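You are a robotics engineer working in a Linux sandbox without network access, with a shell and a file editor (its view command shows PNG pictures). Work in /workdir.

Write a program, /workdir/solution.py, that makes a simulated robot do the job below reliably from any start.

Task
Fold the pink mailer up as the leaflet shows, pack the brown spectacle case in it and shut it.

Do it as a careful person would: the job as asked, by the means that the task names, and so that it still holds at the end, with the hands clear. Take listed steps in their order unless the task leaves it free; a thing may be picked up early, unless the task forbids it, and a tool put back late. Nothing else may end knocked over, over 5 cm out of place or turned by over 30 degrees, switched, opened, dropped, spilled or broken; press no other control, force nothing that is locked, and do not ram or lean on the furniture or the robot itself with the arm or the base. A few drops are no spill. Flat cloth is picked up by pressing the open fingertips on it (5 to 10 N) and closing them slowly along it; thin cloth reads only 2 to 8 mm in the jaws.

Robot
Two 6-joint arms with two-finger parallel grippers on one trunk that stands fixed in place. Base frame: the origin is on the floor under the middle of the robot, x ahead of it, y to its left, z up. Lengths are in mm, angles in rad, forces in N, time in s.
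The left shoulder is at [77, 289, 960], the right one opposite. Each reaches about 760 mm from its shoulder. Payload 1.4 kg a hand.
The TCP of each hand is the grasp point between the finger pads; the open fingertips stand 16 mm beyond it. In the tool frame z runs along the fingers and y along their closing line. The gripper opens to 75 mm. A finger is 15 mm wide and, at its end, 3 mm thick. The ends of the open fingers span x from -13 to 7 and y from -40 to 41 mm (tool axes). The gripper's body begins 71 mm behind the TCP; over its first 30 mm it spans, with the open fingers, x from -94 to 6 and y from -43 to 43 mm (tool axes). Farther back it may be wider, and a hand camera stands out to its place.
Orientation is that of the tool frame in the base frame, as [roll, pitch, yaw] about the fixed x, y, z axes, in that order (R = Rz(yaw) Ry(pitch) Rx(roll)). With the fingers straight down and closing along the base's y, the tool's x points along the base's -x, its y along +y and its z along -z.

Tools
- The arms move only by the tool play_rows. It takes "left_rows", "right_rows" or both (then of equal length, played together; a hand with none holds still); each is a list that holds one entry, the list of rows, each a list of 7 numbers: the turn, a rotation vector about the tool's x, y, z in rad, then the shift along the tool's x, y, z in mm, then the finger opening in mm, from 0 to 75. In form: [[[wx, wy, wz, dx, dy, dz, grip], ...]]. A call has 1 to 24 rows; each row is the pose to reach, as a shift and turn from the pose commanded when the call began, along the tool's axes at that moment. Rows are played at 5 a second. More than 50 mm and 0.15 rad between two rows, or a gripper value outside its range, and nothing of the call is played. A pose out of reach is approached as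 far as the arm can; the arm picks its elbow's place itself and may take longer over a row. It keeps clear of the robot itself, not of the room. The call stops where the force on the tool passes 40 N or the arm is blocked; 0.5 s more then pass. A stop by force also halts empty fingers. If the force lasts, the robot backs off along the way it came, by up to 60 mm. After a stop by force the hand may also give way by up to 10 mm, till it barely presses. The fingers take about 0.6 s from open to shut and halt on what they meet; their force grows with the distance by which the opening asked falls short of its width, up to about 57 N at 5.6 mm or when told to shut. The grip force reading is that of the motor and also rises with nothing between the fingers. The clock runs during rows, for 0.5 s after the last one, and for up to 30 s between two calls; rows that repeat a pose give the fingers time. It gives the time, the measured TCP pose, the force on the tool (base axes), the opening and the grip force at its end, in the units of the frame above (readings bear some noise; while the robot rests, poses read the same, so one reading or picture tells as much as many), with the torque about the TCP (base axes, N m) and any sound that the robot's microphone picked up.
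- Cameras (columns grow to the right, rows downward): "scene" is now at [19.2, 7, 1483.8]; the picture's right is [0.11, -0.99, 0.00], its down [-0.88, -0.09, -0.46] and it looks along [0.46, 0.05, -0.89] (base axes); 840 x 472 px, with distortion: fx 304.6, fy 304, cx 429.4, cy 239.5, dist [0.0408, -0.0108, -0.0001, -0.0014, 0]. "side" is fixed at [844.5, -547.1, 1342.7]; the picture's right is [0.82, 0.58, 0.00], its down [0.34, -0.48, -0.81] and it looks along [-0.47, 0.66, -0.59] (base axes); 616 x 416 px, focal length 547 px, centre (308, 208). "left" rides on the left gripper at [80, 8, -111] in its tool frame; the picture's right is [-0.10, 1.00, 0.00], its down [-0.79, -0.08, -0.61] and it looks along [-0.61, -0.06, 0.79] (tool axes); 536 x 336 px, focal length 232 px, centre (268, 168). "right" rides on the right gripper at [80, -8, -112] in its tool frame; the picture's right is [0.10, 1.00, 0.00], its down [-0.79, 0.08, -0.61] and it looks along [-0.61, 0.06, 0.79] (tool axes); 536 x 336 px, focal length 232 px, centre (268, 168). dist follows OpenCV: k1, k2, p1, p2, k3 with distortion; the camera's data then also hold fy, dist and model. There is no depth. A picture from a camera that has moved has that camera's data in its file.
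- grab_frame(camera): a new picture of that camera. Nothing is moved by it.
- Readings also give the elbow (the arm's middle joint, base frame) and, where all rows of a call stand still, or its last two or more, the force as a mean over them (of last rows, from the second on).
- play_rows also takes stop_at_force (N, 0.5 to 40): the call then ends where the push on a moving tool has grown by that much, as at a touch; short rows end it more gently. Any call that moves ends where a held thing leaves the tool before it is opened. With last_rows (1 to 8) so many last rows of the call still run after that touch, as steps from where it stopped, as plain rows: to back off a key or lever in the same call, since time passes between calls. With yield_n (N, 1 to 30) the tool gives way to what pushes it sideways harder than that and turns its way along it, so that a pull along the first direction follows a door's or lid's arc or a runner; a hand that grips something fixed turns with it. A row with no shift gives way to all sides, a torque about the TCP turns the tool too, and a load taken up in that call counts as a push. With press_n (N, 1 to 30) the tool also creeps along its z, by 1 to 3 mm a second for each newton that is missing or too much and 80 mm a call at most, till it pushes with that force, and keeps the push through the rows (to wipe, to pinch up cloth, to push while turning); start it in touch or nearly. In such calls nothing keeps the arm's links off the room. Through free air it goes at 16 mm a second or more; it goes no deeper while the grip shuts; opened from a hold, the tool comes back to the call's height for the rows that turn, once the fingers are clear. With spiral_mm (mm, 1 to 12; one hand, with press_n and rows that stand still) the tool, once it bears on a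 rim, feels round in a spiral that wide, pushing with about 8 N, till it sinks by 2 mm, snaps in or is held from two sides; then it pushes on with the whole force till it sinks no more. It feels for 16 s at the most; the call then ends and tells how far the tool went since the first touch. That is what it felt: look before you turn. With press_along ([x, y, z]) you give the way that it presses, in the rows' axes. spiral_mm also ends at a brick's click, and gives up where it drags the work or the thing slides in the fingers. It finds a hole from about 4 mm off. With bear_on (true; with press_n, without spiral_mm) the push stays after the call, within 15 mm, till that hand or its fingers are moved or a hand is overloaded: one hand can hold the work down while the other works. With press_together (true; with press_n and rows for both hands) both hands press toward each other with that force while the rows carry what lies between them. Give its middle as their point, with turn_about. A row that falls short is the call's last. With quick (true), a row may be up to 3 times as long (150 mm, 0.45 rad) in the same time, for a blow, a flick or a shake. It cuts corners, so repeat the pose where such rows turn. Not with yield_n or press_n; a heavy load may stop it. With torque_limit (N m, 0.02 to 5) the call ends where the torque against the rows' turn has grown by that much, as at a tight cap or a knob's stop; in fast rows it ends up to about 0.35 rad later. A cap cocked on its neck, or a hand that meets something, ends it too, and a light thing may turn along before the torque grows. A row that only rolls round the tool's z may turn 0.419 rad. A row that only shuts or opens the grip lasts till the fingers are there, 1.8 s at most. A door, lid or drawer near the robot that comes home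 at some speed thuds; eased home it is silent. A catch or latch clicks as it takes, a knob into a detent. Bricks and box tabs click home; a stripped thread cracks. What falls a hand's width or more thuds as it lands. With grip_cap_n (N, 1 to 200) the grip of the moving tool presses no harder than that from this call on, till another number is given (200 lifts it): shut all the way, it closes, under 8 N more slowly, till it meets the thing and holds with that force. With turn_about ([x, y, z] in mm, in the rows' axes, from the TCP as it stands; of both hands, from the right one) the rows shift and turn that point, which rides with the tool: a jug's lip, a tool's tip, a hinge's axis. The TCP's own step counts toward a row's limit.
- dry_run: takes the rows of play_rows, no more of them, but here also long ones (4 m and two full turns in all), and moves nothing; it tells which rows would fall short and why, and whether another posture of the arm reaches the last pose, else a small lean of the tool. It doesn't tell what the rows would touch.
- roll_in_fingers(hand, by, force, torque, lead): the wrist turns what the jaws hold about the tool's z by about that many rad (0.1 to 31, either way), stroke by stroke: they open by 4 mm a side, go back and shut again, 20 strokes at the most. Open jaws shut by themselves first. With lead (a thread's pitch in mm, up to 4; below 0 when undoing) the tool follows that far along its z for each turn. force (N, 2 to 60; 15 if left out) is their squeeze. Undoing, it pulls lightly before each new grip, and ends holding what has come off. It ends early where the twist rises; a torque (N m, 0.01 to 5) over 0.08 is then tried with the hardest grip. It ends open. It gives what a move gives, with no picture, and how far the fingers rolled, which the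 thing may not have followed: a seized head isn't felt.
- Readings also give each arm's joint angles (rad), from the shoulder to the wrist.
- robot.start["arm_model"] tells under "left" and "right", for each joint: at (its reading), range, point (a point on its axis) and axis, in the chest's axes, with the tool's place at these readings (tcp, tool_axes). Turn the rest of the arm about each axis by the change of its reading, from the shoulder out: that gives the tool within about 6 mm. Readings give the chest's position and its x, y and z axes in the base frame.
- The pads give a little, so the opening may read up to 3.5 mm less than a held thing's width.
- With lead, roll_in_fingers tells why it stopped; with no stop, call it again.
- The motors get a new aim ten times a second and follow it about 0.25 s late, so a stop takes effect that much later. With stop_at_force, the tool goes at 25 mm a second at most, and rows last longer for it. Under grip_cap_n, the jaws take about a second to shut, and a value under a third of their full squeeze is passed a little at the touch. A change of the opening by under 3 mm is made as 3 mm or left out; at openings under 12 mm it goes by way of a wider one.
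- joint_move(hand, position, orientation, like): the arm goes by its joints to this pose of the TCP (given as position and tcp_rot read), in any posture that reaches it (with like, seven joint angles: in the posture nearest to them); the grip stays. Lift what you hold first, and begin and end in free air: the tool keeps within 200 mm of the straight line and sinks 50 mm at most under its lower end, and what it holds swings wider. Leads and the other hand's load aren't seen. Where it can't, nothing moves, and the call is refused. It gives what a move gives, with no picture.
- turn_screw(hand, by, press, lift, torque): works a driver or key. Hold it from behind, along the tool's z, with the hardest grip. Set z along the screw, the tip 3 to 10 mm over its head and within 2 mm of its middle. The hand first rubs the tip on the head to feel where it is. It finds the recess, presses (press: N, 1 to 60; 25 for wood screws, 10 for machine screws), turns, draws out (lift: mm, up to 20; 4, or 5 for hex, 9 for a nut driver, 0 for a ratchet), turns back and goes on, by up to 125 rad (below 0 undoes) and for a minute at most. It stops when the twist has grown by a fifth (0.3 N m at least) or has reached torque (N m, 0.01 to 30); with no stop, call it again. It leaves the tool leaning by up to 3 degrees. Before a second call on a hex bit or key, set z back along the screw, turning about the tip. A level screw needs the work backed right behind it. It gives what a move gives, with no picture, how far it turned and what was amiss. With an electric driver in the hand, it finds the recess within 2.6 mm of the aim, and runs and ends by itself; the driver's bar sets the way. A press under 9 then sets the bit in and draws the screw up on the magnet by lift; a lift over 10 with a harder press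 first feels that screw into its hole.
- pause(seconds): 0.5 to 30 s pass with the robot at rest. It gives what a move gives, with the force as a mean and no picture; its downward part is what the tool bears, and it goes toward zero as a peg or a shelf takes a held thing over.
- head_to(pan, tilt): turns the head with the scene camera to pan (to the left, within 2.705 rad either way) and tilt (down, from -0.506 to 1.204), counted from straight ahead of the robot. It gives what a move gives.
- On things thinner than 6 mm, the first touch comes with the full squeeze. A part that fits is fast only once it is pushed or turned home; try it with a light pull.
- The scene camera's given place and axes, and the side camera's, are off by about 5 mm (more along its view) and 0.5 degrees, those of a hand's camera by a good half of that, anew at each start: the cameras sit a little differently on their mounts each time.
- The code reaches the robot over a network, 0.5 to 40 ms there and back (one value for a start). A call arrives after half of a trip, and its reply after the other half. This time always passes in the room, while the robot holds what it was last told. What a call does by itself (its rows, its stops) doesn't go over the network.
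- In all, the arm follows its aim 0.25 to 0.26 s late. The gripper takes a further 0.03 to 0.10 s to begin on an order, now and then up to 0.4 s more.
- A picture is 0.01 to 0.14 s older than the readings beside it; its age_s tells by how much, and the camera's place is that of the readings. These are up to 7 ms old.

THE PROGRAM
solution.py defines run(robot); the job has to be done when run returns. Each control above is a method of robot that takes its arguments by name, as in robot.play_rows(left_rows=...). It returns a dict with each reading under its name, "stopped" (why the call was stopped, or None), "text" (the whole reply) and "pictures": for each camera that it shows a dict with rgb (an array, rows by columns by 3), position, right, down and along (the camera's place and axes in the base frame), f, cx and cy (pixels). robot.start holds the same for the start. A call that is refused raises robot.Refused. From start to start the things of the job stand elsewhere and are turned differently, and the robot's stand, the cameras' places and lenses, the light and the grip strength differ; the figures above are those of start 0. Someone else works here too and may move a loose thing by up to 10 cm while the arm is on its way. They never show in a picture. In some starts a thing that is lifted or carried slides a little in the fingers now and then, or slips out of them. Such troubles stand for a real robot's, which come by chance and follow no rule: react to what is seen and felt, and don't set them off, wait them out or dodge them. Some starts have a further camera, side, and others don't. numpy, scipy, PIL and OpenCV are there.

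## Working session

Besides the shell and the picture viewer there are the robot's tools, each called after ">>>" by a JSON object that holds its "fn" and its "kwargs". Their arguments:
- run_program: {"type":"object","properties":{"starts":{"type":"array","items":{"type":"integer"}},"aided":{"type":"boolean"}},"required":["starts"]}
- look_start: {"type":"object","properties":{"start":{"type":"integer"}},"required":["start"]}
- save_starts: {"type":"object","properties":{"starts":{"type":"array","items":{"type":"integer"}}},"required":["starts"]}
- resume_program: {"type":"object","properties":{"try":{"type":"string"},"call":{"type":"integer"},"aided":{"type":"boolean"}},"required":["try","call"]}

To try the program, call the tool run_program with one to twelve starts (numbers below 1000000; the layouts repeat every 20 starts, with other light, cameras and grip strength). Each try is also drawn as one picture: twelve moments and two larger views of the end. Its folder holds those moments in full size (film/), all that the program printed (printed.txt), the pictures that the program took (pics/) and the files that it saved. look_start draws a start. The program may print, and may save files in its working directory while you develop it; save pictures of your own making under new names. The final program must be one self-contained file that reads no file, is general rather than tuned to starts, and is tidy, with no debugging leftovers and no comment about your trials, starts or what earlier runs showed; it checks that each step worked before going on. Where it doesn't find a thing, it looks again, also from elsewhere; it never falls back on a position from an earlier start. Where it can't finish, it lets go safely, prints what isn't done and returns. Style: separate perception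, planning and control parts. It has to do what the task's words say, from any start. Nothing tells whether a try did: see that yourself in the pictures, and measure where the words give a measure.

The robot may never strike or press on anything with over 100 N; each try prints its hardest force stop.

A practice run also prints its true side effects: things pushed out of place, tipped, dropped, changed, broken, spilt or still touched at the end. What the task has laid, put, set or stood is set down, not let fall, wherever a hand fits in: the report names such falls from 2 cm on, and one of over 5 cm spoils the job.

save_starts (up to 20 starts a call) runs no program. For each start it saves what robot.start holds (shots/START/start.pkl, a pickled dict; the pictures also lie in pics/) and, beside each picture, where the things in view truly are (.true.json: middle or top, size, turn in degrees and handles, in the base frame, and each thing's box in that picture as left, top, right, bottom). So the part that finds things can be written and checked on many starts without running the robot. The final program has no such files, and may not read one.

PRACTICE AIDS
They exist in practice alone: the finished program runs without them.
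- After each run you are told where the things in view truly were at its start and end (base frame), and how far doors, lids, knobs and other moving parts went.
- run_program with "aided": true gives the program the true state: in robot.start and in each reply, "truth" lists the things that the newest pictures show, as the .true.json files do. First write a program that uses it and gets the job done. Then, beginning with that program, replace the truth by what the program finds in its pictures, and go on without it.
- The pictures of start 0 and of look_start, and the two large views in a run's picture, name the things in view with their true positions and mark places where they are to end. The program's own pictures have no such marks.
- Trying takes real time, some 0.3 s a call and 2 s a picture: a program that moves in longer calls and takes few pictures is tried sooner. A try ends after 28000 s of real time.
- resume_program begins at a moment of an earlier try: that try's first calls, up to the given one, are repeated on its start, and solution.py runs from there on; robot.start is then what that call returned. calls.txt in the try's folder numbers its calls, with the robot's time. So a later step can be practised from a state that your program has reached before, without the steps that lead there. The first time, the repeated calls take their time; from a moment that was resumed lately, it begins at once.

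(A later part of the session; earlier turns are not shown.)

>>> {"fn": "run_program", "kwargs": {"starts": [103,105,107,108,110,111,112,113,114,115,116,118], "aided": true}}

```text
start 103: the program ran to its end; ended at 1197 s after 698 calls; force stops 0; side effects: none; picture: runs/148_start103/film.png
truly, at the start (base frame, mm): pink mailer middle [282.0, 92.0, 741.0], turned -40.0 degrees; brown spectacle case middle [563.0, -42.0, 756.0], turned -128.0 degrees; pink mailer inside top [285.0, 96.0, 743.0], turned -40.0 degrees; pink mailer right front ear middle [322.0, -46.0, 741.0], turned to -0.0 degrees (shut 90.0, open 0.0); pink mailer left lid wing middle [307.0, 286.0, 741.0], turned to 0.0 degrees (shut 90.0, open 0.0); pink mailer front wall middle [230.0, 30.0, 741.0], turned to 0.0 degrees (shut 90.0, open 0.0); pink mailer left back ear middle [243.0, 231.0, 741.0], turned to 0.0 degrees (shut 90.0, open 0.0); pink mailer lid middle [387.0, 217.0, 741.0], turned to -0.0 degrees (shut 90.0, open 0.0); pink mailer back wall middle [335.0, 155.0, 741.0], turned to -0.0 degrees (shut 90.0, open 0.0); pink mailer right outer wall middle [377.0, 13.0, 741.0], turned to -0.0 degrees (shut 90.0, open 0.0); pink mailer right wall top middle [399.0, -6.0, 741.0], turned to 0.0 degrees (shut 90.0, open 0.0); pink mailer tuck flap middle [436.0, 275.0, 741.0], turned to -0.0 degrees (shut 90.0, open 0.0); pink mailer right inner wall middle [421.0, -24.0, 741.0], turned to 0.0 degrees (shut 90.0, open 0.0); pink mailer left outer wall middle [187.0, 172.0, 741.0], turned to -0.0 degrees (shut 90.0, open 0.0); pink mailer left wall top middle [165.0, 191.0, 741.0], turned to 0.0 degrees (shut 90.0, open 0.0); pink mailer left inner wall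 middle [143.0, 209.0, 741.0], turned to 0.0 degrees (shut 90.0, open 0.0)
truly, at the end (base frame, mm): pink mailer middle [413.0, -12.0, 741.0], turned -91.0 degrees; brown spectacle case middle [418.0, -14.0, 759.0], turned -91.0 degrees; pink mailer inside top [417.0, -12.0, 743.0], turned -91.0 degrees; pink mailer left wall top middle [415.0, 84.0, 792.0], turned to 91.4 degrees (shut 90.0, open 0.0); pink mailer left front ear middle [383.0, 84.0, 766.0], turned to 89.5 degrees (shut 90.0, open 0.0); pink mailer right wall top middle [411.0, -107.0, 793.0], turned to 89.0 degrees (shut 90.0, open 0.0); pink mailer right front ear middle [379.0, -106.0, 766.0], turned to 89.5 degrees (shut 90.0, open 0.0); pink mailer left outer wall middle [415.0, 87.0, 767.0], turned to 89.5 degrees (shut 90.0, open 0.0); leaflet middle [626.0, 327.0, 873.0], turned -38.0 degrees; pink mailer left inner wall middle [415.0, 80.0, 767.0], turned to 87.8 degrees (shut 90.0, open 0.0); pink mailer right outer wall middle [411.0, -110.0, 767.0], turned to 89.4 degrees (shut 90.0, open 0.0); pink mailer left lid wing middle [414.0, 73.0, 772.0], turned to 97.8 degrees (shut 90.0, open 0.0); pink mailer right inner wall middle [411.0, -103.0, 768.0], turned to 90.1 degrees (shut 90.0, open 0.0); pink mailer right lid wing middle [411.0, -96.0, 772.0], turned to 98.2 degrees (shut 90.0, open 0.0); pink mailer left back ear middle [446.0, 83.0, 765.0], turned to 89.5 degrees (shut 90.0, open 0.0); pink mailer right back ear middle [442.0, -107.0, 765.0], turned to 89.5 degrees (shut 90.0, open 0.0)
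truly, parts that move: pink mailer right front ear turns from 90 (shut) to 0 (open) degrees: -0 at the start, -73.2 to 152.3 on the way, 89.5 at the end; pink mailer left lid wing turns from 90 (shut) to 0 (open) degrees: 0 at the start, 0 to 172 on the way, 97.8 at the end; pink mailer front wall turns from 90 (shut) to 0 (open) degrees: 0 at the start, 0 to 160.5 on the way, 89.1 at the end; pink mailer left back ear turns from 90 (shut) to 0 (open) degrees: 0 at the start, -18.5 to 157.8 on the way, 89.5 at the end; pink mailer lid turns from 90 (shut) to 0 (open) degrees: -0 at the start, -2.8 to 91.1 on the way, 91.1 at the end; pink mailer back wall turns from 90 (shut) to 0 (open) degrees: -0 at the start, -0 to 143.1 on the way, 91.3 at the end; pink mailer right outer wall turns from 90 (shut) to 0 (open) degrees: -0 at the start, -0.1 to 90.6 on the way, 89.4 at the end; pink mailer right wall top turns from 90 (shut) to 0 (open) degrees: 0 at the start, -0.1 to 93.8 on the way, 89 at the end

start 105: the program ran to its end; ended at 1223 s after 715 calls; force stops 0; side effects: none; picture: runs/148_start105/film.png
truly, at the start (base frame, mm): pink mailer middle [370.0, 111.0, 741.0], turned -59.0 degrees; brown spectacle case middle [672.0, -19.0, 756.0], turned -26.0 degrees; pink mailer inside top [374.0, 113.0, 743.0], turned -59.0 degrees; pink mailer left wall top middle [292.0, 242.0, 741.0], turned to 0.0 degrees (shut 90.0, open 0.0); pink mailer left outer wall middle [307.0, 217.0, 741.0], turned to -0.0 degrees (shut 90.0, open 0.0); pink mailer left inner wall middle [278.0, 266.0, 741.0], turned to 0.0 degrees (shut 90.0, open 0.0); pink mailer left back ear middle [379.0, 255.0, 741.0], turned to 0.0 degrees (shut 90.0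, open 0.0); pink mailer left front ear middle [240.0, 172.0, 741.0], turned to -0.0 degrees (shut 90.0, open 0.0); pink mailer left lid wing middle [457.0, 285.0, 741.0], turned to 0.0 degrees (shut 90.0, open 0.0); pink mailer back wall middle [441.0, 153.0, 741.0], turned to -0.0 degrees (shut 90.0, open 0.0); pink mailer front wall middle [300.0, 69.0, 741.0], turned to 0.0 degrees (shut 90.0, open 0.0); pink mailer lid middle [510.0, 194.0, 741.0], turned to -0.0 degrees (shut 90.0, open 0.0); pink mailer tuck flap middle [576.0, 233.0, 741.0], turned to -0.0 degrees (shut 90.0, open 0.0); pink mailer right outer wall middle [434.0, 4.0, 741.0], turned to -0.0 degrees (shut 90.0, open 0.0); pink mailer right back ear middle [501.0, 49.0, 741.0], turned to 0.0 degrees (shut 90.0, open 0.0); pink mailer right front ear middle [362.0, -33.0, 741.0], turned to -0.0 degrees (shut 90.0, open 0.0)
truly, at the end (base frame, mm): pink mailer middle [425.0, 48.0, 741.0], turned -84.0 degrees; brown spectacle case middle [434.0, 49.0, 759.0], turned 98.0 degrees; pink mailer inside top [429.0, 48.0, 743.0], turned -84.0 degrees; pink mailer left wall top middle [415.0, 143.0, 792.0], turned to 91.9 degrees (shut 90.0, open 0.0); pink mailer left front ear middle [383.0, 139.0, 766.0], turned to 89.5 degrees (shut 90.0, open 0.0); pink mailer left outer wall middle [415.0, 146.0, 767.0], turned to 89.5 degrees (shut 90.0, open 0.0); pink mailer left inner wall middle [415.0, 139.0, 767.0], turned to 87.3 degrees (shut 90.0, open 0.0); pink mailer left lid wing middle [416.0, 132.0, 772.0], turned to 98.6 degrees (shut 90.0, open 0.0); pink mailer left back ear middle [446.0, 146.0, 765.0], turned to 89.5 degrees (shut 90.0, open 0.0); pink mailer front wall middle [368.0,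 42.0, 767.0], turned to 89.2 degrees (shut 90.0, open 0.0); pink mailer lid middle [425.0, 48.0, 790.0], turned to 91.1 degrees (shut 90.0, open 0.0); pink mailer tuck flap middle [371.0, 42.0, 766.0], turned to 88.4 degrees (shut 90.0, open 0.0); pink mailer right front ear middle [402.0, -50.0, 766.0], turned to 89.5 degrees (shut 90.0, open 0.0); pink mailer right wall top middle [434.0, -47.0, 793.0], turned to 89.3 degrees (shut 90.0, open 0.0); pink mailer right outer wall middle [434.0, -50.0, 767.0], turned to 89.4 degrees (shut 90.0, open 0.0); pink mailer right inner wall middle [434.0, -43.0, 768.0], turned to 89.9 degrees (shut 90.0, open 0.0)
truly, parts that move: pink mailer left wall top turns from 90 (shut) to 0 (open) degrees: 0 at the start, 0 to 100.4 on the way, 91.9 at the end; pink mailer left outer wall turns from 90 (shut) to 0 (open) degrees: -0 at the start, -4.8 to 90.5 on the way, 89.5 at the end; pink mailer left inner wall turns from 90 (shut) to 0 (open) degrees: 0 at the start, 0 to 107.3 on the way, 87.3 at the end; pink mailer left back ear turns from 90 (shut) to 0 (open) degrees: 0 at the start, -18 to 159.9 on the way, 89.5 at the end; pink mailer left front ear turns from 90 (shut) to 0 (open) degrees: -0 at the start, -75.6 to 172 on the way, 89.5 at the end; pink mailer left lid wing turns from 90 (shut) to 0 (open) degrees: 0 at the start, 0 to 172 on the way, 98.6 at the end; pink mailer back wall turns from 90 (shut) to 0 (open) degrees: -0 at the start, -0.2 to 142.9 on the way, 91.3 at the end; pink mailer front wall turns from 90 (shut) to 0 (open) degrees: 0 at the start, 0 to 160.2 on the way, 89.2 at the end

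start 107: the program ran to its end; ended at 1351 s after 749 calls; force stops 0; side effects: none; picture: runs/148_start107/film.png
truly, at the start (base frame, mm): pink mailer middle [417.0, -6.0, 741.0], turned -12.0 degrees; brown spectacle case middle [655.0, -174.0, 756.0], turned -77.0 degrees; pink mailer inside top [418.0, -2.0, 743.0], turned -12.0 degrees; pink mailer left wall top middle [268.0, 26.0, 741.0], turned to 0.0 degrees (shut 90.0, open 0.0); pink mailer left inner wall middle [240.0, 32.0, 741.0], turned to 0.0 degrees (shut 90.0, open 0.0); pink mailer left outer wall middle [296.0, 20.0, 741.0], turned to -0.0 degrees (shut 90.0, open 0.0); pink mailer left back ear middle [317.0, 98.0, 741.0], turned to 0.0 degrees (shut 90.0, open 0.0); pink mailer front wall middle [400.0, -86.0, 741.0], turned to 0.0 degrees (shut 90.0, open 0.0); pink mailer left front ear middle [284.0, -60.0, 741.0], turned to -0.0 degrees (shut 90.0, open 0.0); pink mailer left lid wing middle [348.0, 176.0, 741.0], turned to 0.0 degrees (shut 90.0, open 0.0); pink mailer back wall middle [434.0, 75.0, 741.0], turned to -0.0 degrees (shut 90.0, open 0.0); pink mailer right front ear middle [518.0, -109.0, 741.0], turned to -0.0 degrees (shut 90.0, open 0.0); pink mailer lid middle [451.0, 153.0, 741.0], turned to -0.0 degrees (shut 90.0, open 0.0); pink mailer right outer wall middle [539.0, -31.0, 741.0], turned to -0.0 degrees (shut 90.0, open 0.0); pink mailer right wall top middle [567.0, -37.0, 741.0], turned to 0.0 degrees (shut 90.0, open 0.0); pink mailer tuck flap middle [467.0, 228.0, 741.0], turned to -0.0 degrees (shut 90.0, open 0.0)
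truly, at the end (base frame, mm): pink mailer middle [397.0, -6.0, 741.0], turned -91.0 degrees; brown spectacle case middle [403.0, -6.0, 759.0], turned 92.0 degrees; pink mailer inside top [401.0, -6.0, 743.0], turned -91.0 degrees; pink mailer left wall top middle [398.0, 90.0, 793.0], turned to 89.7 degrees (shut 90.0, open 0.0); pink mailer left front ear middle [366.0, 90.0, 766.0], turned to 89.5 degrees (shut 90.0, open 0.0); pink mailer right wall top middle [396.0, -101.0, 793.0], turned to 89.0 degrees (shut 90.0, open 0.0); pink mailer left outer wall middle [398.0, 93.0, 767.0], turned to 89.4 degrees (shut 90.0, open 0.0); pink mailer right front ear middle [364.0, -100.0, 766.0], turned to 89.5 degrees (shut 90.0, open 0.0); pink mailer left inner wall middle [398.0, 86.0, 768.0], turned to 89.5 degrees (shut 90.0, open 0.0); pink mailer right outer wall middle [396.0, -104.0, 767.0], turned to 89.4 degrees (shut 90.0, open 0.0); pink mailer left lid wing middle [397.0, 79.0, 772.0], turned to 97.1 degrees (shut 90.0, open 0.0); pink mailer right inner wall middle [396.0, -97.0, 768.0], turned to 90.2 degrees (shut 90.0, open 0.0); pink mailer left back ear middle [429.0, 89.0, 765.0], turned to 89.5 degrees (shut 90.0, open 0.0); pink mailer right lid wing middle [396.0, -90.0, 772.0], turned to 98.3 degrees (shut 90.0, open 0.0); pink mailer right back ear middle [427.0, -101.0, 765.0], turned to 89.5 degrees (shut 90.0, open 0.0); leaflet middle [663.0, 300.0, 873.0], turned -36.0 degrees
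truly, parts that move: pink mailer left wall top turns from 90 (shut) to 0 (open) degrees: 0 at the start, -0.5 to 98.5 on the way, 89.7 at the end; pink mailer left inner wall turns from 90 (shut) to 0 (open) degrees: 0 at the start, 0 to 109.1 on the way, 89.5 at the end; pink mailer left outer wall turns from 90 (shut) to 0 (open) degrees: -0 at the start, -7.4 to 90.5 on the way, 89.4 at the end; pink mailer left back ear turns from 90 (shut) to 0 (open) degrees: 0 at the start, -20.4 to 156.2 on the way, 89.5 at the end; pink mailer front wall turns from 90 (shut) to 0 (open) degrees: 0 at the start, -0.1 to 160.8 on the way, 89.1 at the end; pink mailer left front ear turns from 90 (shut) to 0 (open) degrees: -0 at the start, -77.8 to 171 on the way, 89.5 at the end; pink mailer left lid wing turns from 90 (shut) to 0 (open) degrees: 0 at the start, 0 to 172 on the way, 97.1 at the end; pink mailer back wall turns from 90 (shut) to 0 (open) degrees: -0 at the start, -0.2 to 143.9 on the way, 91.4 at the end

start 108: the program ran to its end; ended at 1231 s after 703 calls; force stops 0; side effects: none; picture: runs/148_start108/film.png
truly, at the start (base frame, mm): pink mailer middle [395.0, 85.0, 741.0], turned -23.0 degrees; brown spectacle case middle [653.0, 0.0, 756.0], turned 94.0 degrees; pink mailer inside top [396.0, 89.0, 743.0], turned -23.0 degrees; pink mailer left outer wall middle [280.0, 133.0, 741.0], turned to -0.0 degrees (shut 90.0, open 0.0); pink mailer left wall top middle [253.0, 144.0, 741.0], turned to 0.0 degrees (shut 90.0, open 0.0); pink mailer front wall middle [363.0, 10.0, 741.0], turned to 0.0 degrees (shut 90.0, open 0.0); pink mailer left back ear middle [315.0, 206.0, 741.0], turned to 0.0 degrees (shut 90.0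, open 0.0); pink mailer left inner wall middle [227.0, 155.0, 741.0], turned to 0.0 degrees (shut 90.0, open 0.0); pink mailer left front ear middle [253.0, 57.0, 741.0], turned to -0.0 degrees (shut 90.0, open 0.0); pink mailer back wall middle [426.0, 161.0, 741.0], turned to -0.0 degrees (shut 90.0, open 0.0); pink mailer right front ear middle [474.0, -35.0, 741.0], turned to -0.0 degrees (shut 90.0, open 0.0); pink mailer left lid wing middle [360.0, 277.0, 741.0], turned to 0.0 degrees (shut 90.0, open 0.0); pink mailer lid middle [457.0, 235.0, 741.0], turned to -0.0 degrees (shut 90.0, open 0.0); pink mailer right outer wall middle [509.0, 37.0, 741.0], turned to -0.0 degrees (shut 90.0, open 0.0); pink mailer right wall top middle [536.0, 26.0, 741.0], turned to 0.0 degrees (shut 90.0, open 0.0); pink mailer right back ear middle [536.0, 113.0, 741.0], turned to 0.0 degrees (shut 90.0, open 0.0)
truly, at the end (base frame, mm): pink mailer middle [417.0, 15.0, 741.0], turned -89.0 degrees; brown spectacle case middle [423.0, 12.0, 759.0], turned -88.0 degrees; pink mailer inside top [421.0, 15.0, 743.0], turned -89.0 degrees; pink mailer left wall top middle [414.0, 110.0, 792.0], turned to 91.5 degrees (shut 90.0, open 0.0); pink mailer left front ear middle [382.0, 109.0, 766.0], turned to 89.5 degrees (shut 90.0, open 0.0); pink mailer left outer wall middle [414.0, 113.0, 767.0], turned to 89.5 degrees (shut 90.0, open 0.0); pink mailer left inner wall middle [415.0, 106.0, 767.0], turned to 87.7 degrees (shut 90.0, open 0.0); pink mailer left lid wing middle [414.0, 99.0, 772.0], turned to 96.9 degrees (shut 90.0, open 0.0); pink mailer left back ear middle [446.0, 110.0, 765.0], turned to 89.5 degrees (shut 90.0, open 0.0); pink mailer right wall top middle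 [419.0, -81.0, 793.0], turned to 88.1 degrees (shut 90.0, open 0.0); pink mailer right front ear middle [387.0, -81.0, 766.0], turned to 89.5 degrees (shut 90.0, open 0.0); pink mailer right outer wall middle [419.0, -84.0, 767.0], turned to 89.4 degrees (shut 90.0, open 0.0); pink mailer right inner wall middle [419.0, -77.0, 768.0], turned to 91.1 degrees (shut 90.0, open 0.0); pink mailer right lid wing middle [419.0, -70.0, 772.0], turned to 98.3 degrees (shut 90.0, open 0.0); pink mailer right back ear middle [451.0, -80.0, 765.0], turned to 89.5 degrees (shut 90.0, open 0.0); pink mailer front wall middle [360.0, 13.0, 767.0], turned to 89.2 degrees (shut 90.0, open 0.0)
truly, parts that move: pink mailer left outer wall turns from 90 (shut) to 0 (open) degrees: -0 at the start, -4.6 to 90.5 on the way, 89.5 at the end; pink mailer left wall top turns from 90 (shut) to 0 (open) degrees: 0 at the start, -0.1 to 98.9 on the way, 91.5 at the end; pink mailer front wall turns from 90 (shut) to 0 (open) degrees: 0 at the start, -0.1 to 160.5 on the way, 89.2 at the end; pink mailer left back ear turns from 90 (shut) to 0 (open) degrees: 0 at the start, -19.7 to 156.1 on the way, 89.5 at the end; pink mailer left inner wall turns from 90 (shut) to 0 (open) degrees: 0 at the start, -0.1 to 103 on the way, 87.7 at the end; pink mailer left front ear turns from 90 (shut) to 0 (open) degrees: -0 at the start, -77 to 164.4 on the way, 89.5 at the end; pink mailer back wall turns from 90 (shut) to 0 (open) degrees: -0 at the start, -0.2 to 143.6 on the way, 91.3 at the end; pink mailer right front ear turns from 90 (shut) to 0 (open) degrees: -0 at the start, -75.9 to 150.2 on the way, 89.5 at the end

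start 110: the program ran to its end; ended at 1362 s after 783 calls; force stops 2, the hardest at 40 N; side effects: none; picture: runs/148_start110/film.png
truly, at the start (base frame, mm): pink mailer middle [360.0, 81.0, 741.0], turned 3.0 degrees; brown spectacle case middle [575.0, -41.0, 756.0], turned -98.0 degrees; pink mailer inside top [360.0, 85.0, 743.0], turned 3.0 degrees; pink mailer back wall middle [356.0, 163.0, 741.0], turned to -0.0 degrees (shut 90.0, open 0.0); pink mailer lid middle [353.0, 243.0, 741.0], turned to -0.0 degrees (shut 90.0, open 0.0); pink mailer left lid wing middle [247.0, 240.0, 741.0], turned to 0.0 degrees (shut 90.0, open 0.0); pink mailer left back ear middle [237.0, 156.0, 741.0], turned to 0.0 degrees (shut 90.0, open 0.0); pink mailer right lid wing middle [458.0, 250.0, 741.0], turned to 0.0 degrees (shut 90.0, open 0.0); pink mailer right back ear middle [476.0, 167.0, 741.0], turned to 0.0 degrees (shut 90.0, open 0.0); pink mailer tuck flap middle [349.0, 320.0, 741.0], turned to -0.0 degrees (shut 90.0, open 0.0); pink mailer left outer wall middle [236.0, 75.0, 741.0], turned to -0.0 degrees (shut 90.0, open 0.0); pink mailer right outer wall middle [484.0, 87.0, 741.0], turned to -0.0 degrees (shut 90.0, open 0.0); pink mailer left wall top middle [207.0, 74.0, 741.0], turned to 0.0 degrees (shut 90.0, open 0.0); pink mailer front wall middle [364.0, -1.0, 741.0], turned to 0.0 degrees (shut 90.0, open 0.0); pink mailer right wall top middle [513.0, 88.0, 741.0], turned to 0.0 degrees (shut 90.0, open 0.0); pink mailer left inner wall middle [179.0, 73.0, 741.0], turned to 0.0 degrees (shut 90.0, open 0.0)
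truly, at the end (base frame, mm): pink mailer middle [409.0, 9.0, 741.0], turned -86.0 degrees; brown spectacle case middle [419.0, 9.0, 759.0], turned -84.0 degrees; pink mailer inside top [413.0, 9.0, 743.0], turned -86.0 degrees; leaflet middle [550.0, 410.0, 873.0], turned -45.0 degrees; pink mailer left wall top middle [402.0, 104.0, 793.0], turned to 90.3 degrees (shut 90.0, open 0.0); pink mailer right wall top middle [416.0, -86.0, 793.0], turned to 89.1 degrees (shut 90.0, open 0.0); pink mailer left front ear middle [370.0, 101.0, 766.0], turned to 89.5 degrees (shut 90.0, open 0.0); pink mailer right front ear middle [384.0, -89.0, 766.0], turned to 89.5 degrees (shut 90.0, open 0.0); pink mailer left outer wall middle [402.0, 107.0, 767.0], turned to 89.4 degrees (shut 90.0, open 0.0); pink mailer left inner wall middle [402.0, 100.0, 767.0], turned to 88.9 degrees (shut 90.0, open 0.0); pink mailer right outer wall middle [416.0, -90.0, 767.0], turned to 89.4 degrees (shut 90.0, open 0.0); pink mailer left lid wing middle [402.0, 93.0, 772.0], turned to 96.7 degrees (shut 90.0, open 0.0); pink mailer right inner wall middle [416.0, -83.0, 768.0], turned to 90.1 degrees (shut 90.0, open 0.0); pink mailer right lid wing middle [415.0, -76.0, 772.0], turned to 98.0 degrees (shut 90.0, open 0.0); pink mailer left back ear middle [433.0, 106.0, 765.0], turned to 89.5 degrees (shut 90.0, open 0.0); pink mailer right back ear middle [447.0, -84.0, 765.0], turned to 89.5 degrees (shut 90.0, open 0.0)
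truly, parts that move: pink mailer back wall turns from 90 (shut) to 0 (open) degrees: -0 at the start, -0.2 to 143.5 on the way, 91.3 at the end; pink mailer lid turns from 90 (shut) to 0 (open) degrees: -0 at the start, -4.4 to 91.1 on the way, 91.1 at the end; pink mailer left lid wing turns from 90 (shut) to 0 (open) degrees: 0 at the start, 0 to 172 on the way, 96.7 at the end; pink mailer left back ear turns from 90 (shut) to 0 (open) degrees: 0 at the start, -18.7 to 157.3 on the way, 89.5 at the end; pink mailer right lid wing turns from 90 (shut) to 0 (open) degrees: 0 at the start, 0 to 172 on the way, 98 at the end; pink mailer right back ear turns from 90 (shut) to 0 (open) degrees: 0 at the start, -5.9 to 154.6 on the way, 89.5 at the end; pink mailer tuck flap turns from 90 (shut) to 0 (open) degrees: -0 at the start, -0 to 118.8 on the way, 88.4 at the end; pink mailer left outer wall turns from 90 (shut) to 0 (open) degrees: -0 at the start, -7.5 to 90.5 on the way, 89.4 at the end

start 111: the program ran to its end; ended at 1225 s after 695 calls; force stops 0; side effects: none; picture: runs/148_start111/film.png
truly, at the start (base frame, mm): pink mailer middle [357.0, 98.0, 741.0], turned -26.0 degrees; brown spectacle case middle [621.0, -11.0, 756.0], turned 158.0 degrees; pink mailer inside top [359.0, 101.0, 743.0], turned -26.0 degrees; pink mailer left lid wing middle [335.0, 292.0, 741.0], turned to 0.0 degrees (shut 90.0, open 0.0); pink mailer left back ear middle [286.0, 223.0, 741.0], turned to 0.0 degrees (shut 90.0, open 0.0); pink mailer lid middle [429.0, 243.0, 741.0], turned to -0.0 degrees (shut 90.0, open 0.0); pink mailer back wall middle [393.0, 171.0, 741.0], turned to -0.0 degrees (shut 90.0, open 0.0); pink mailer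 tuck flap middle [463.0, 312.0, 741.0], turned to -0.0 degrees (shut 90.0, open 0.0); pink mailer left outer wall middle [246.0, 153.0, 741.0], turned to -0.0 degrees (shut 90.0, open 0.0); pink mailer left wall top middle [220.0, 166.0, 741.0], turned to 0.0 degrees (shut 90.0, open 0.0); pink mailer left inner wall middle [195.0, 178.0, 741.0], turned to 0.0 degrees (shut 90.0, open 0.0); pink mailer right lid wing middle [524.0, 198.0, 741.0], turned to 0.0 degrees (shut 90.0, open 0.0); pink mailer right back ear middle [500.0, 117.0, 741.0], turned to 0.0 degrees (shut 90.0, open 0.0); pink mailer front wall middle [321.0, 25.0, 741.0], turned to 0.0 degrees (shut 90.0, open 0.0); pink mailer left front ear middle [214.0, 79.0, 741.0], turned to -0.0 degrees (shut 90.0, open 0.0); pink mailer right front ear middle [428.0, -28.0, 741.0], turned to -0.0 degrees (shut 90.0, open 0.0)
truly, at the end (base frame, mm): pink mailer middle [404.0, 19.0, 741.0], turned -87.0 degrees; brown spectacle case middle [411.0, 19.0, 759.0], turned -87.0 degrees; pink mailer inside top [408.0, 20.0, 743.0], turned -87.0 degrees; pink mailer left wall top middle [398.0, 114.0, 793.0], turned to 90.3 degrees (shut 90.0, open 0.0); pink mailer left front ear middle [366.0, 113.0, 766.0], turned to 89.5 degrees (shut 90.0, open 0.0); pink mailer left outer wall middle [398.0, 118.0, 767.0], turned to 89.4 degrees (shut 90.0, open 0.0); pink mailer right wall top middle [409.0, -76.0, 793.0], turned to 90.5 degrees (shut 90.0, open 0.0); pink mailer left inner wall middle [399.0, 111.0, 767.0], turned to 88.9 degrees (shut 90.0, open 0.0); pink mailer left lid wing middle [399.0, 104.0, 772.0], turned to 97.2 degrees (shut 90.0, open 0.0); pink mailer right front ear middle [377.0, -77.0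, 766.0], turned to 89.5 degrees (shut 90.0, open 0.0); pink mailer left back ear middle [430.0, 116.0, 765.0], turned to 89.5 degrees (shut 90.0, open 0.0); pink mailer right outer wall middle [410.0, -79.0, 767.0], turned to 89.5 degrees (shut 90.0, open 0.0); pink mailer right inner wall middle [409.0, -72.0, 767.0], turned to 89.6 degrees (shut 90.0, open 0.0); pink mailer right lid wing middle [408.0, -65.0, 772.0], turned to 98.0 degrees (shut 90.0, open 0.0); pink mailer right back ear middle [441.0, -74.0, 765.0], turned to 89.5 degrees (shut 90.0, open 0.0); leaflet middle [660.0, 351.0, 873.0], turned -42.0 degrees
truly, parts that move: pink mailer left lid wing turns from 90 (shut) to 0 (open) degrees: 0 at the start, 0 to 172 on the way, 97.2 at the end; pink mailer left back ear turns from 90 (shut) to 0 (open) degrees: 0 at the start, -22.9 to 156.5 on the way, 89.5 at the end; pink mailer lid turns from 90 (shut) to 0 (open) degrees: -0 at the start, -6 to 91.1 on the way, 91.1 at the end; pink mailer back wall turns from 90 (shut) to 0 (open) degrees: -0 at the start, -0.2 to 144.9 on the way, 91.3 at the end; pink mailer tuck flap turns from 90 (shut) to 0 (open) degrees: -0 at the start, -0 to 125.2 on the way, 88.4 at the end; pink mailer left outer wall turns from 90 (shut) to 0 (open) degrees: -0 at the start, -3.6 to 90.5 on the way, 89.4 at the end; pink mailer left wall top turns from 90 (shut) to 0 (open) degrees: 0 at the start, -0.2 to 99.3 on the way, 90.3 at the end; pink mailer left inner wall turns from 90 (shut) to 0 (open) degrees: 0 at the start, -0.6 to 104.1 on the way, 88.9 at the end

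start 112: the program ran to its end; ended at 1210 s after 695 calls; force stops 0; side effects: none; picture: runs/148_start112/film.png
truly, at the start (base frame, mm): pink mailer middle [407.0, 110.0, 741.0], turned -17.0 degrees; brown spectacle case middle [624.0, -93.0, 756.0], turned -149.0 degrees; pink mailer inside top [408.0, 114.0, 743.0], turned -17.0 degrees; pink mailer left lid wing middle [355.0, 298.0, 741.0], turned to 0.0 degrees (shut 90.0, open 0.0); pink mailer left back ear middle [317.0, 223.0, 741.0], turned to 0.0 degrees (shut 90.0, open 0.0); pink mailer lid middle [455.0, 265.0, 741.0], turned to -0.0 degrees (shut 90.0, open 0.0); pink mailer back wall middle [431.0, 189.0, 741.0], turned to -0.0 degrees (shut 90.0, open 0.0); pink mailer left outer wall middle [289.0, 147.0, 741.0], turned to -0.0 degrees (shut 90.0, open 0.0); pink mailer left wall top middle [261.0, 155.0, 741.0], turned to 0.0 degrees (shut 90.0, open 0.0); pink mailer left inner wall middle [234.0, 164.0, 741.0], turned to 0.0 degrees (shut 90.0, open 0.0); pink mailer tuck flap middle [478.0, 339.0, 741.0], turned to -0.0 degrees (shut 90.0, open 0.0); pink mailer left front ear middle [269.0, 68.0, 741.0], turned to -0.0 degrees (shut 90.0, open 0.0); pink mailer right lid wing middle [556.0, 236.0, 741.0], turned to 0.0 degrees (shut 90.0, open 0.0); pink mailer right back ear middle [545.0, 152.0, 741.0], turned to 0.0 degrees (shut 90.0, open 0.0); pink mailer front wall middle [383.0, 32.0, 741.0], turned to 0.0 degrees (shut 90.0, open 0.0); pink mailer right outer wall middle [526.0, 73.0, 741.0], turned to -0.0 degrees (shut 90.0, open 0.0)
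truly, at the end (base frame, mm): pink mailer middle [405.0, 22.0, 741.0], turned -88.0 degrees; brown spectacle case middle [412.0, 22.0, 759.0], turned -86.0 degrees; pink mailer inside top [409.0, 22.0, 743.0], turned -88.0 degrees; pink mailer left wall top middle [403.0, 117.0, 792.0], turned to 92.1 degrees (shut 90.0, open 0.0); pink mailer left front ear middle [370.0, 116.0, 766.0], turned to 89.5 degrees (shut 90.0, open 0.0); pink mailer left outer wall middle [402.0, 121.0, 767.0], turned to 89.5 degrees (shut 90.0, open 0.0); pink mailer left inner wall middle [403.0, 114.0, 767.0], turned to 87.1 degrees (shut 90.0, open 0.0); pink mailer left lid wing middle [403.0, 107.0, 772.0], turned to 97.3 degrees (shut 90.0, open 0.0); pink mailer left back ear middle [434.0, 118.0, 765.0], turned to 89.5 degrees (shut 90.0, open 0.0); pink mailer right wall top middle [408.0, -73.0, 793.0], turned to 89.3 degrees (shut 90.0, open 0.0); pink mailer right front ear middle [376.0, -74.0, 766.0], turned to 89.5 degrees (shut 90.0, open 0.0); pink mailer right outer wall middle [408.0, -76.0, 767.0], turned to 89.4 degrees (shut 90.0, open 0.0); pink mailer right inner wall middle [408.0, -69.0, 768.0], turned to 89.9 degrees (shut 90.0, open 0.0); pink mailer right lid wing middle [407.0, -62.0, 772.0], turned to 97.5 degrees (shut 90.0, open 0.0); pink mailer right back ear middle [439.0, -72.0, 765.0], turned to 89.5 degrees (shut 90.0, open 0.0); leaflet middle [654.0, 378.0, 873.0], turned -37.0 degrees
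truly, parts that move: pink mailer left lid wing turns from 90 (shut) to 0 (open) degrees: 0 at the start, 0 to 172 on the way, 97.3 at the end; pink mailer left back ear turns from 90 (shut) to 0 (open) degrees: 0 at the start, -19.3 to 157.4 on the way, 89.5 at the end; pink mailer lid turns from 90 (shut) to 0 (open) degrees: -0 at the start, -4 to 91.1 on the way, 91.1 at the end; pink mailer back wall turns from 90 (shut) to 0 (open) degrees: -0 at the start, -0.1 to 143.5 on the way, 91.3 at the end; pink mailer left outer wall turns from 90 (shut) to 0 (open) degrees: -0 at the start, -4.2 to 90.5 on the way, 89.5 at the end; pink mailer left wall top turns from 90 (shut) to 0 (open) degrees: 0 at the start, -0.1 to 101.1 on the way, 92.1 at the end; pink mailer left inner wall turns from 90 (shut) to 0 (open) degrees: 0 at the start, -0.1 to 102.8 on the way, 87.1 at the end; pink mailer tuck flap turns from 90 (shut) to 0 (open) degrees: -0 at the start, -0 to 120 on the way, 88.4 at the end

start 113: the program ran to its end; ended at 1324 s after 746 calls; force stops 0; side effects: none; picture: runs/148_start113/film.png
truly, at the start (base frame, mm): pink mailer middle [273.0, 143.0, 741.0], turned -55.0 degrees; brown spectacle case middle [574.0, -26.0, 756.0], turned -160.0 degrees; pink mailer inside top [276.0, 145.0, 743.0], turned -55.0 degrees; pink mailer left lid wing middle [345.0, 324.0, 741.0], turned to 0.0 degrees (shut 90.0, open 0.0); pink mailer lid middle [405.0, 237.0, 741.0], turned to -0.0 degrees (shut 90.0, open 0.0); pink mailer left back ear middle [269.0, 287.0, 741.0], turned to 0.0 degrees (shut 90.0, open 0.0); pink mailer tuck flap middle [468.0, 281.0, 741.0], turned to -0.0 degrees (shut 90.0, open 0.0); pink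 mailer back wall middle [340.0, 190.0, 741.0], turned to -0.0 degrees (shut 90.0, open 0.0); pink mailer left outer wall middle [201.0, 244.0, 741.0], turned to -0.0 degrees (shut 90.0, open 0.0); pink mailer left wall top middle [184.0, 267.0, 741.0], turned to 0.0 degrees (shut 90.0, open 0.0); leaflet middle [607.0, 365.0, 873.0], turned -53.0 degrees; pink mailer left inner wall middle [168.0, 290.0, 741.0], turned to 0.0 degrees (shut 90.0, open 0.0); pink mailer right lid wing middle [468.0, 152.0, 741.0], turned to 0.0 degrees (shut 90.0, open 0.0); pink mailer right back ear middle [408.0, 92.0, 741.0], turned to 0.0 degrees (shut 90.0, open 0.0); pink mailer left front ear middle [138.0, 193.0, 741.0], turned to -0.0 degrees (shut 90.0, open 0.0); pink mailer front wall middle [206.0, 95.0, 741.0], turned to 0.0 degrees (shut 90.0, open 0.0)
truly, at the end (base frame, mm): pink mailer middle [376.0, -11.0, 741.0], turned -88.0 degrees; brown spectacle case middle [383.0, -14.0, 759.0], turned -86.0 degrees; pink mailer inside top [380.0, -11.0, 743.0], turned -88.0 degrees; pink mailer left wall top middle [372.0, 84.0, 793.0], turned to 89.0 degrees (shut 90.0, open 0.0); pink mailer right wall top middle [380.0, -107.0, 793.0], turned to 89.4 degrees (shut 90.0, open 0.0); pink mailer right front ear middle [347.0, -108.0, 766.0], turned to 89.5 degrees (shut 90.0, open 0.0); pink mailer left front ear middle [340.0, 82.0, 766.0], turned to 89.5 degrees (shut 90.0, open 0.0); pink mailer left outer wall middle [372.0, 87.0, 767.0], turned to 89.4 degrees (shut 90.0, open 0.0); pink mailer right outer wall middle [380.0, -110.0, 767.0], turned to 89.4 degrees (shut 90.0, open 0.0); leaflet middle [607.0, 365.0, 873.0], turned -53.0 degrees; pink mailer left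 inner wall middle [372.0, 80.0, 768.0], turned to 90.2 degrees (shut 90.0, open 0.0); pink mailer right inner wall middle [379.0, -103.0, 768.0], turned to 89.8 degrees (shut 90.0, open 0.0); pink mailer left lid wing middle [372.0, 73.0, 772.0], turned to 98.7 degrees (shut 90.0, open 0.0); pink mailer right lid wing middle [379.0, -96.0, 772.0], turned to 97.5 degrees (shut 90.0, open 0.0); pink mailer left back ear middle [404.0, 85.0, 765.0], turned to 89.5 degrees (shut 90.0, open 0.0); pink mailer right back ear middle [411.0, -105.0, 765.0], turned to 89.5 degrees (shut 90.0, open 0.0)
truly, parts that move: pink mailer left lid wing turns from 90 (shut) to 0 (open) degrees: 0 at the start, 0 to 172 on the way, 98.7 at the end; pink mailer lid turns from 90 (shut) to 0 (open) degrees: -0 at the start, -5.6 to 91.1 on the way, 91.1 at the end; pink mailer left back ear turns from 90 (shut) to 0 (open) degrees: 0 at the start, -24.9 to 156 on the way, 89.5 at the end; pink mailer tuck flap turns from 90 (shut) to 0 (open) degrees: -0 at the start, -0 to 125.3 on the way, 88.4 at the end; pink mailer back wall turns from 90 (shut) to 0 (open) degrees: -0 at the start, -0.2 to 145.6 on the way, 91.3 at the end; pink mailer left outer wall turns from 90 (shut) to 0 (open) degrees: -0 at the start, -7 to 90.5 on the way, 89.4 at the end; pink mailer left wall top turns from 90 (shut) to 0 (open) degrees: 0 at the start, -1 to 91.9 on the way, 89 at the end; pink mailer left inner wall turns from 90 (shut) to 0 (open) degrees: 0 at the start, -0.1 to 109 on the way, 90.2 at the end

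start 114: the program ran to its end; ended at 1258 s after 724 calls; force stops 0; side effects: none; picture: runs/148_start114/film.png
truly, at the start (base frame, mm): pink mailer middle [319.0, 26.0, 741.0], turned -57.0 degrees; brown spectacle case middle [522.0, -162.0, 756.0], turned 66.0 degrees; pink mailer inside top [322.0, 28.0, 743.0], turned -57.0 degrees; pink mailer left outer wall middle [251.0, 129.0, 741.0], turned to -0.0 degrees (shut 90.0, open 0.0); pink mailer left wall top middle [235.0, 154.0, 741.0], turned to 0.0 degrees (shut 90.0, open 0.0); pink mailer left front ear middle [186.0, 81.0, 741.0], turned to -0.0 degrees (shut 90.0, open 0.0); pink mailer left inner wall middle [219.0, 177.0, 741.0], turned to 0.0 degrees (shut 90.0, open 0.0); pink mailer left back ear middle [320.0, 170.0, 741.0], turned to 0.0 degrees (shut 90.0, open 0.0); pink mailer front wall middle [250.0, -19.0, 741.0], turned to 0.0 degrees (shut 90.0, open 0.0); pink mailer back wall middle [387.0, 71.0, 741.0], turned to -0.0 degrees (shut 90.0, open 0.0); pink mailer left lid wing middle [398.0, 204.0, 741.0], turned to 0.0 degrees (shut 90.0, open 0.0); pink mailer lid middle [454.0, 115.0, 741.0], turned to -0.0 degrees (shut 90.0, open 0.0); pink mailer right outer wall middle [387.0, -78.0, 741.0], turned to -0.0 degrees (shut 90.0, open 0.0); pink mailer right front ear middle [317.0, -118.0, 741.0], turned to -0.0 degrees (shut 90.0, open 0.0); pink mailer right back ear middle [452.0, -30.0, 741.0], turned to 0.0 degrees (shut 90.0, open 0.0); pink mailer right wall top middle [403.0, -102.0, 741.0], turned to 0.0 degrees (shut 90.0, open 0.0)
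truly, at the end (base frame, mm): pink mailer middle [393.0, -11.0, 741.0], turned -91.0 degrees; brown spectacle case middle [400.0, -12.0, 759.0], turned 89.0 degrees; pink mailer inside top [397.0, -11.0, 743.0], turned -91.0 degrees; leaflet middle [605.0, 357.0, 873.0], turned -40.0 degrees; pink mailer left wall top middle [395.0, 84.0, 792.0], turned to 91.6 degrees (shut 90.0, open 0.0); pink mailer right wall top middle [391.0, -106.0, 793.0], turned to 89.2 degrees (shut 90.0, open 0.0); pink mailer left front ear middle [363.0, 85.0, 766.0], turned to 89.5 degrees (shut 90.0, open 0.0); pink mailer right front ear middle [358.0, -105.0, 766.0], turned to 89.5 degrees (shut 90.0, open 0.0); pink mailer left outer wall middle [396.0, 87.0, 767.0], turned to 89.5 degrees (shut 90.0, open 0.0); pink mailer right outer wall middle [391.0, -110.0, 767.0], turned to 89.4 degrees (shut 90.0, open 0.0); pink mailer left inner wall middle [395.0, 80.0, 767.0], turned to 87.6 degrees (shut 90.0, open 0.0); pink mailer right inner wall middle [391.0, -102.0, 768.0], turned to 90.0 degrees (shut 90.0, open 0.0); pink mailer left lid wing middle [395.0, 73.0, 772.0], turned to 97.6 degrees (shut 90.0, open 0.0); pink mailer right lid wing middle [390.0, -95.0, 772.0], turned to 98.5 degrees (shut 90.0, open 0.0); pink mailer left back ear middle [427.0, 83.0, 765.0], turned to 89.5 degrees (shut 90.0, open 0.0); pink mailer right back ear middle [422.0, -107.0, 765.0], turned to 89.5 degrees (shut 90.0, open 0.0)
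truly, parts that move: pink mailer left outer wall turns from 90 (shut) to 0 (open) degrees: -0 at the start, -5.4 to 90.5 on the way, 89.5 at the end; pink mailer left wall top turns from 90 (shut) to 0 (open) degrees: 0 at the start, 0 to 98.9 on the way, 91.6 at the end; pink mailer left front ear turns from 90 (shut) to 0 (open) degrees: -0 at the start, -77 to 167.6 on the way, 89.5 at the end; pink mailer left inner wall turns from 90 (shut) to 0 (open) degrees: 0 at the start, -0.3 to 107.5 on the way, 87.6 at the end; pink mailer left back ear turns from 90 (shut) to 0 (open) degrees: 0 at the start, -18.9 to 160.2 on the way, 89.5 at the end; pink mailer front wall turns from 90 (shut) to 0 (open) degrees: 0 at the start, 0 to 160.5 on the way, 89.1 at the end; pink mailer back wall turns from 90 (shut) to 0 (open) degrees: -0 at the start, -0.2 to 143.4 on the way, 91.4 at the end; pink mailer left lid wing turns from 90 (shut) to 0 (open) degrees: 0 at the start, 0 to 172 on the way, 97.6 at the end

start 115: the program ran to its end; ended at 1324 s after 753 calls; force stops 0; side effects: none; picture: runs/148_start115/film.png
truly, at the start (base frame, mm): pink mailer middle [379.0, 56.0, 741.0], turned -73.0 degrees; brown spectacle case middle [671.0, -81.0, 756.0], turned 114.0 degrees; pink mailer inside top [382.0, 58.0, 743.0], turned -73.0 degrees; pink mailer right front ear middle [337.0, -82.0, 741.0], turned to -0.0 degrees (shut 90.0, open 0.0); pink mailer right wall top middle [424.0, -90.0, 741.0], turned to 0.0 degrees (shut 90.0, open 0.0); pink mailer right outer wall middle [415.0, -62.0, 741.0], turned to -0.0 degrees (shut 90.0, open 0.0); pink mailer right inner wall middle [432.0, -117.0, 741.0], turned to 0.0 degrees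 (shut 90.0, open 0.0); pink mailer left front ear middle [266.0, 147.0, 741.0], turned to -0.0 degrees (shut 90.0, open 0.0); pink mailer left outer wall middle [342.0, 175.0, 741.0], turned to -0.0 degrees (shut 90.0, open 0.0); pink mailer front wall middle [301.0, 32.0, 741.0], turned to 0.0 degrees (shut 90.0, open 0.0); pink mailer left wall top middle [333.0, 202.0, 741.0], turned to 0.0 degrees (shut 90.0, open 0.0); pink mailer left inner wall middle [325.0, 229.0, 741.0], turned to 0.0 degrees (shut 90.0, open 0.0); pink mailer left back ear middle [420.0, 194.0, 741.0], turned to 0.0 degrees (shut 90.0, open 0.0); pink mailer right back ear middle [491.0, -34.0, 741.0], turned to 0.0 degrees (shut 90.0, open 0.0); pink mailer back wall middle [457.0, 81.0, 741.0], turned to -0.0 degrees (shut 90.0, open 0.0); pink mailer left lid wing middle [504.0, 206.0, 741.0], turned to 0.0 degrees (shut 90.0, open 0.0)
truly, at the end (base frame, mm): pink mailer middle [389.0, -1.0, 741.0], turned -89.0 degrees; brown spectacle case middle [396.0, -4.0, 759.0], turned -89.0 degrees; pink mailer inside top [393.0, -1.0, 743.0], turned -89.0 degrees; pink mailer left wall top middle [388.0, 94.0, 792.0], turned to 91.3 degrees (shut 90.0, open 0.0); pink mailer right wall top middle [391.0, -96.0, 792.0], turned to 91.1 degrees (shut 90.0, open 0.0); pink mailer left front ear middle [356.0, 94.0, 766.0], turned to 89.5 degrees (shut 90.0, open 0.0); pink mailer right front ear middle [359.0, -96.0, 766.0], turned to 89.5 degrees (shut 90.0, open 0.0); pink mailer left outer wall middle [388.0, 98.0, 767.0], turned to 89.4 degrees (shut 90.0, open 0.0); pink mailer right outer wall middle [391.0, -99.0, 767.0], turned to 89.5 degrees (shut 90.0, open 0.0); pink mailer left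 inner wall middle [388.0, 91.0, 767.0], turned to 87.9 degrees (shut 90.0, open 0.0); pink mailer left lid wing middle [388.0, 84.0, 772.0], turned to 97.5 degrees (shut 90.0, open 0.0); pink mailer right inner wall middle [391.0, -93.0, 767.0], turned to 88.9 degrees (shut 90.0, open 0.0); pink mailer right lid wing middle [390.0, -85.0, 772.0], turned to 97.2 degrees (shut 90.0, open 0.0); pink mailer left back ear middle [419.0, 95.0, 765.0], turned to 89.5 degrees (shut 90.0, open 0.0); pink mailer right back ear middle [422.0, -95.0, 765.0], turned to 89.5 degrees (shut 90.0, open 0.0); leaflet middle [632.0, 335.0, 873.0], turned -51.0 degrees
truly, parts that move: pink mailer right front ear turns from 90 (shut) to 0 (open) degrees: -0 at the start, -74.5 to 156.3 on the way, 89.5 at the end; pink mailer right wall top turns from 90 (shut) to 0 (open) degrees: 0 at the start, -0.1 to 107.2 on the way, 91.1 at the end; pink mailer right outer wall turns from 90 (shut) to 0 (open) degrees: -0 at the start, -0.1 to 90.5 on the way, 89.5 at the end; pink mailer right inner wall turns from 90 (shut) to 0 (open) degrees: 0 at the start, -3.5 to 113 on the way, 88.9 at the end; pink mailer left front ear turns from 90 (shut) to 0 (open) degrees: -0 at the start, -77.3 to 168.2 on the way, 89.5 at the end; pink mailer left outer wall turns from 90 (shut) to 0 (open) degrees: -0 at the start, -4.4 to 90.5 on the way, 89.4 at the end; pink mailer front wall turns from 90 (shut) to 0 (open) degrees: 0 at the start, 0 to 160.6 on the way, 89.1 at the end; pink mailer left wall top turns from 90 (shut) to 0 (open) degrees: 0 at the start, -0.1 to 98.9 on the way, 91.3 at the end

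start 116: the program ran to its end; ended at 1389 s after 786 calls; force stops 0; side effects: none; picture: runs/148_start116/film.png
truly, at the start (base frame, mm): pink mailer middle [252.0, 124.0, 741.0], turned -47.0 degrees; brown spectacle case middle [535.0, 34.0, 756.0], turned -141.0 degrees; pink mailer inside top [255.0, 127.0, 743.0], turned -47.0 degrees; pink mailer back wall middle [312.0, 180.0, 741.0], turned to -0.0 degrees (shut 90.0, open 0.0); pink mailer lid middle [371.0, 235.0, 741.0], turned to -0.0 degrees (shut 90.0, open 0.0); pink mailer left lid wing middle [300.0, 313.0, 741.0], turned to 0.0 degrees (shut 90.0, open 0.0); pink mailer left back ear middle [230.0, 267.0, 741.0], turned to 0.0 degrees (shut 90.0, open 0.0); pink mailer tuck flap middle [427.0, 287.0, 741.0], turned to -0.0 degrees (shut 90.0, open 0.0); pink mailer left outer wall middle [167.0, 215.0, 741.0], turned to -0.0 degrees (shut 90.0, open 0.0); pink mailer right lid wing middle [444.0, 159.0, 741.0], turned to 0.0 degrees (shut 90.0, open 0.0); pink mailer right back ear middle [392.0, 92.0, 741.0], turned to 0.0 degrees (shut 90.0, open 0.0); pink mailer left wall top middle [148.0, 236.0, 741.0], turned to 0.0 degrees (shut 90.0, open 0.0); pink mailer left inner wall middle [129.0, 257.0, 741.0], turned to 0.0 degrees (shut 90.0, open 0.0); pink mailer right outer wall middle [336.0, 34.0, 741.0], turned to -0.0 degrees (shut 90.0, open 0.0); pink mailer front wall middle [192.0, 69.0, 741.0], turned to 0.0 degrees (shut 90.0, open 0.0); leaflet middle [576.0, 379.0, 873.0], turned -47.0 degrees
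truly, at the end (base frame, mm): pink mailer middle [386.0, 3.0, 741.0], turned -87.0 degrees; brown spectacle case middle [393.0, 3.0, 759.0], turned -85.0 degrees; pink mailer inside top [390.0, 3.0, 743.0], turned -87.0 degrees; leaflet middle [577.0, 380.0, 873.0], turned -47.0 degrees; pink mailer left wall top middle [381.0, 98.0, 792.0], turned to 93.4 degrees (shut 90.0, open 0.0); pink mailer right wall top middle [391.0, -92.0, 793.0], turned to 89.9 degrees (shut 90.0, open 0.0); pink mailer right front ear middle [359.0, -94.0, 766.0], turned to 89.5 degrees (shut 90.0, open 0.0); pink mailer left outer wall middle [381.0, 101.0, 767.0], turned to 89.5 degrees (shut 90.0, open 0.0); pink mailer right outer wall middle [392.0, -95.0, 767.0], turned to 89.5 degrees (shut 90.0, open 0.0); pink mailer left inner wall middle [382.0, 94.0, 767.0], turned to 85.8 degrees (shut 90.0, open 0.0); pink mailer right inner wall middle [391.0, -88.0, 767.0], turned to 89.5 degrees (shut 90.0, open 0.0); pink mailer left lid wing middle [382.0, 87.0, 772.0], turned to 97.9 degrees (shut 90.0, open 0.0); pink mailer right lid wing middle [390.0, -82.0, 772.0], turned to 97.2 degrees (shut 90.0, open 0.0); pink mailer left back ear middle [413.0, 100.0, 765.0], turned to 89.5 degrees (shut 90.0, open 0.0); pink mailer right back ear middle [423.0, -90.0, 765.0], turned to 89.5 degrees (shut 90.0, open 0.0); pink mailer front wall middle [330.0, 0.0, 767.0], turned to 89.1 degrees (shut 90.0, open 0.0)
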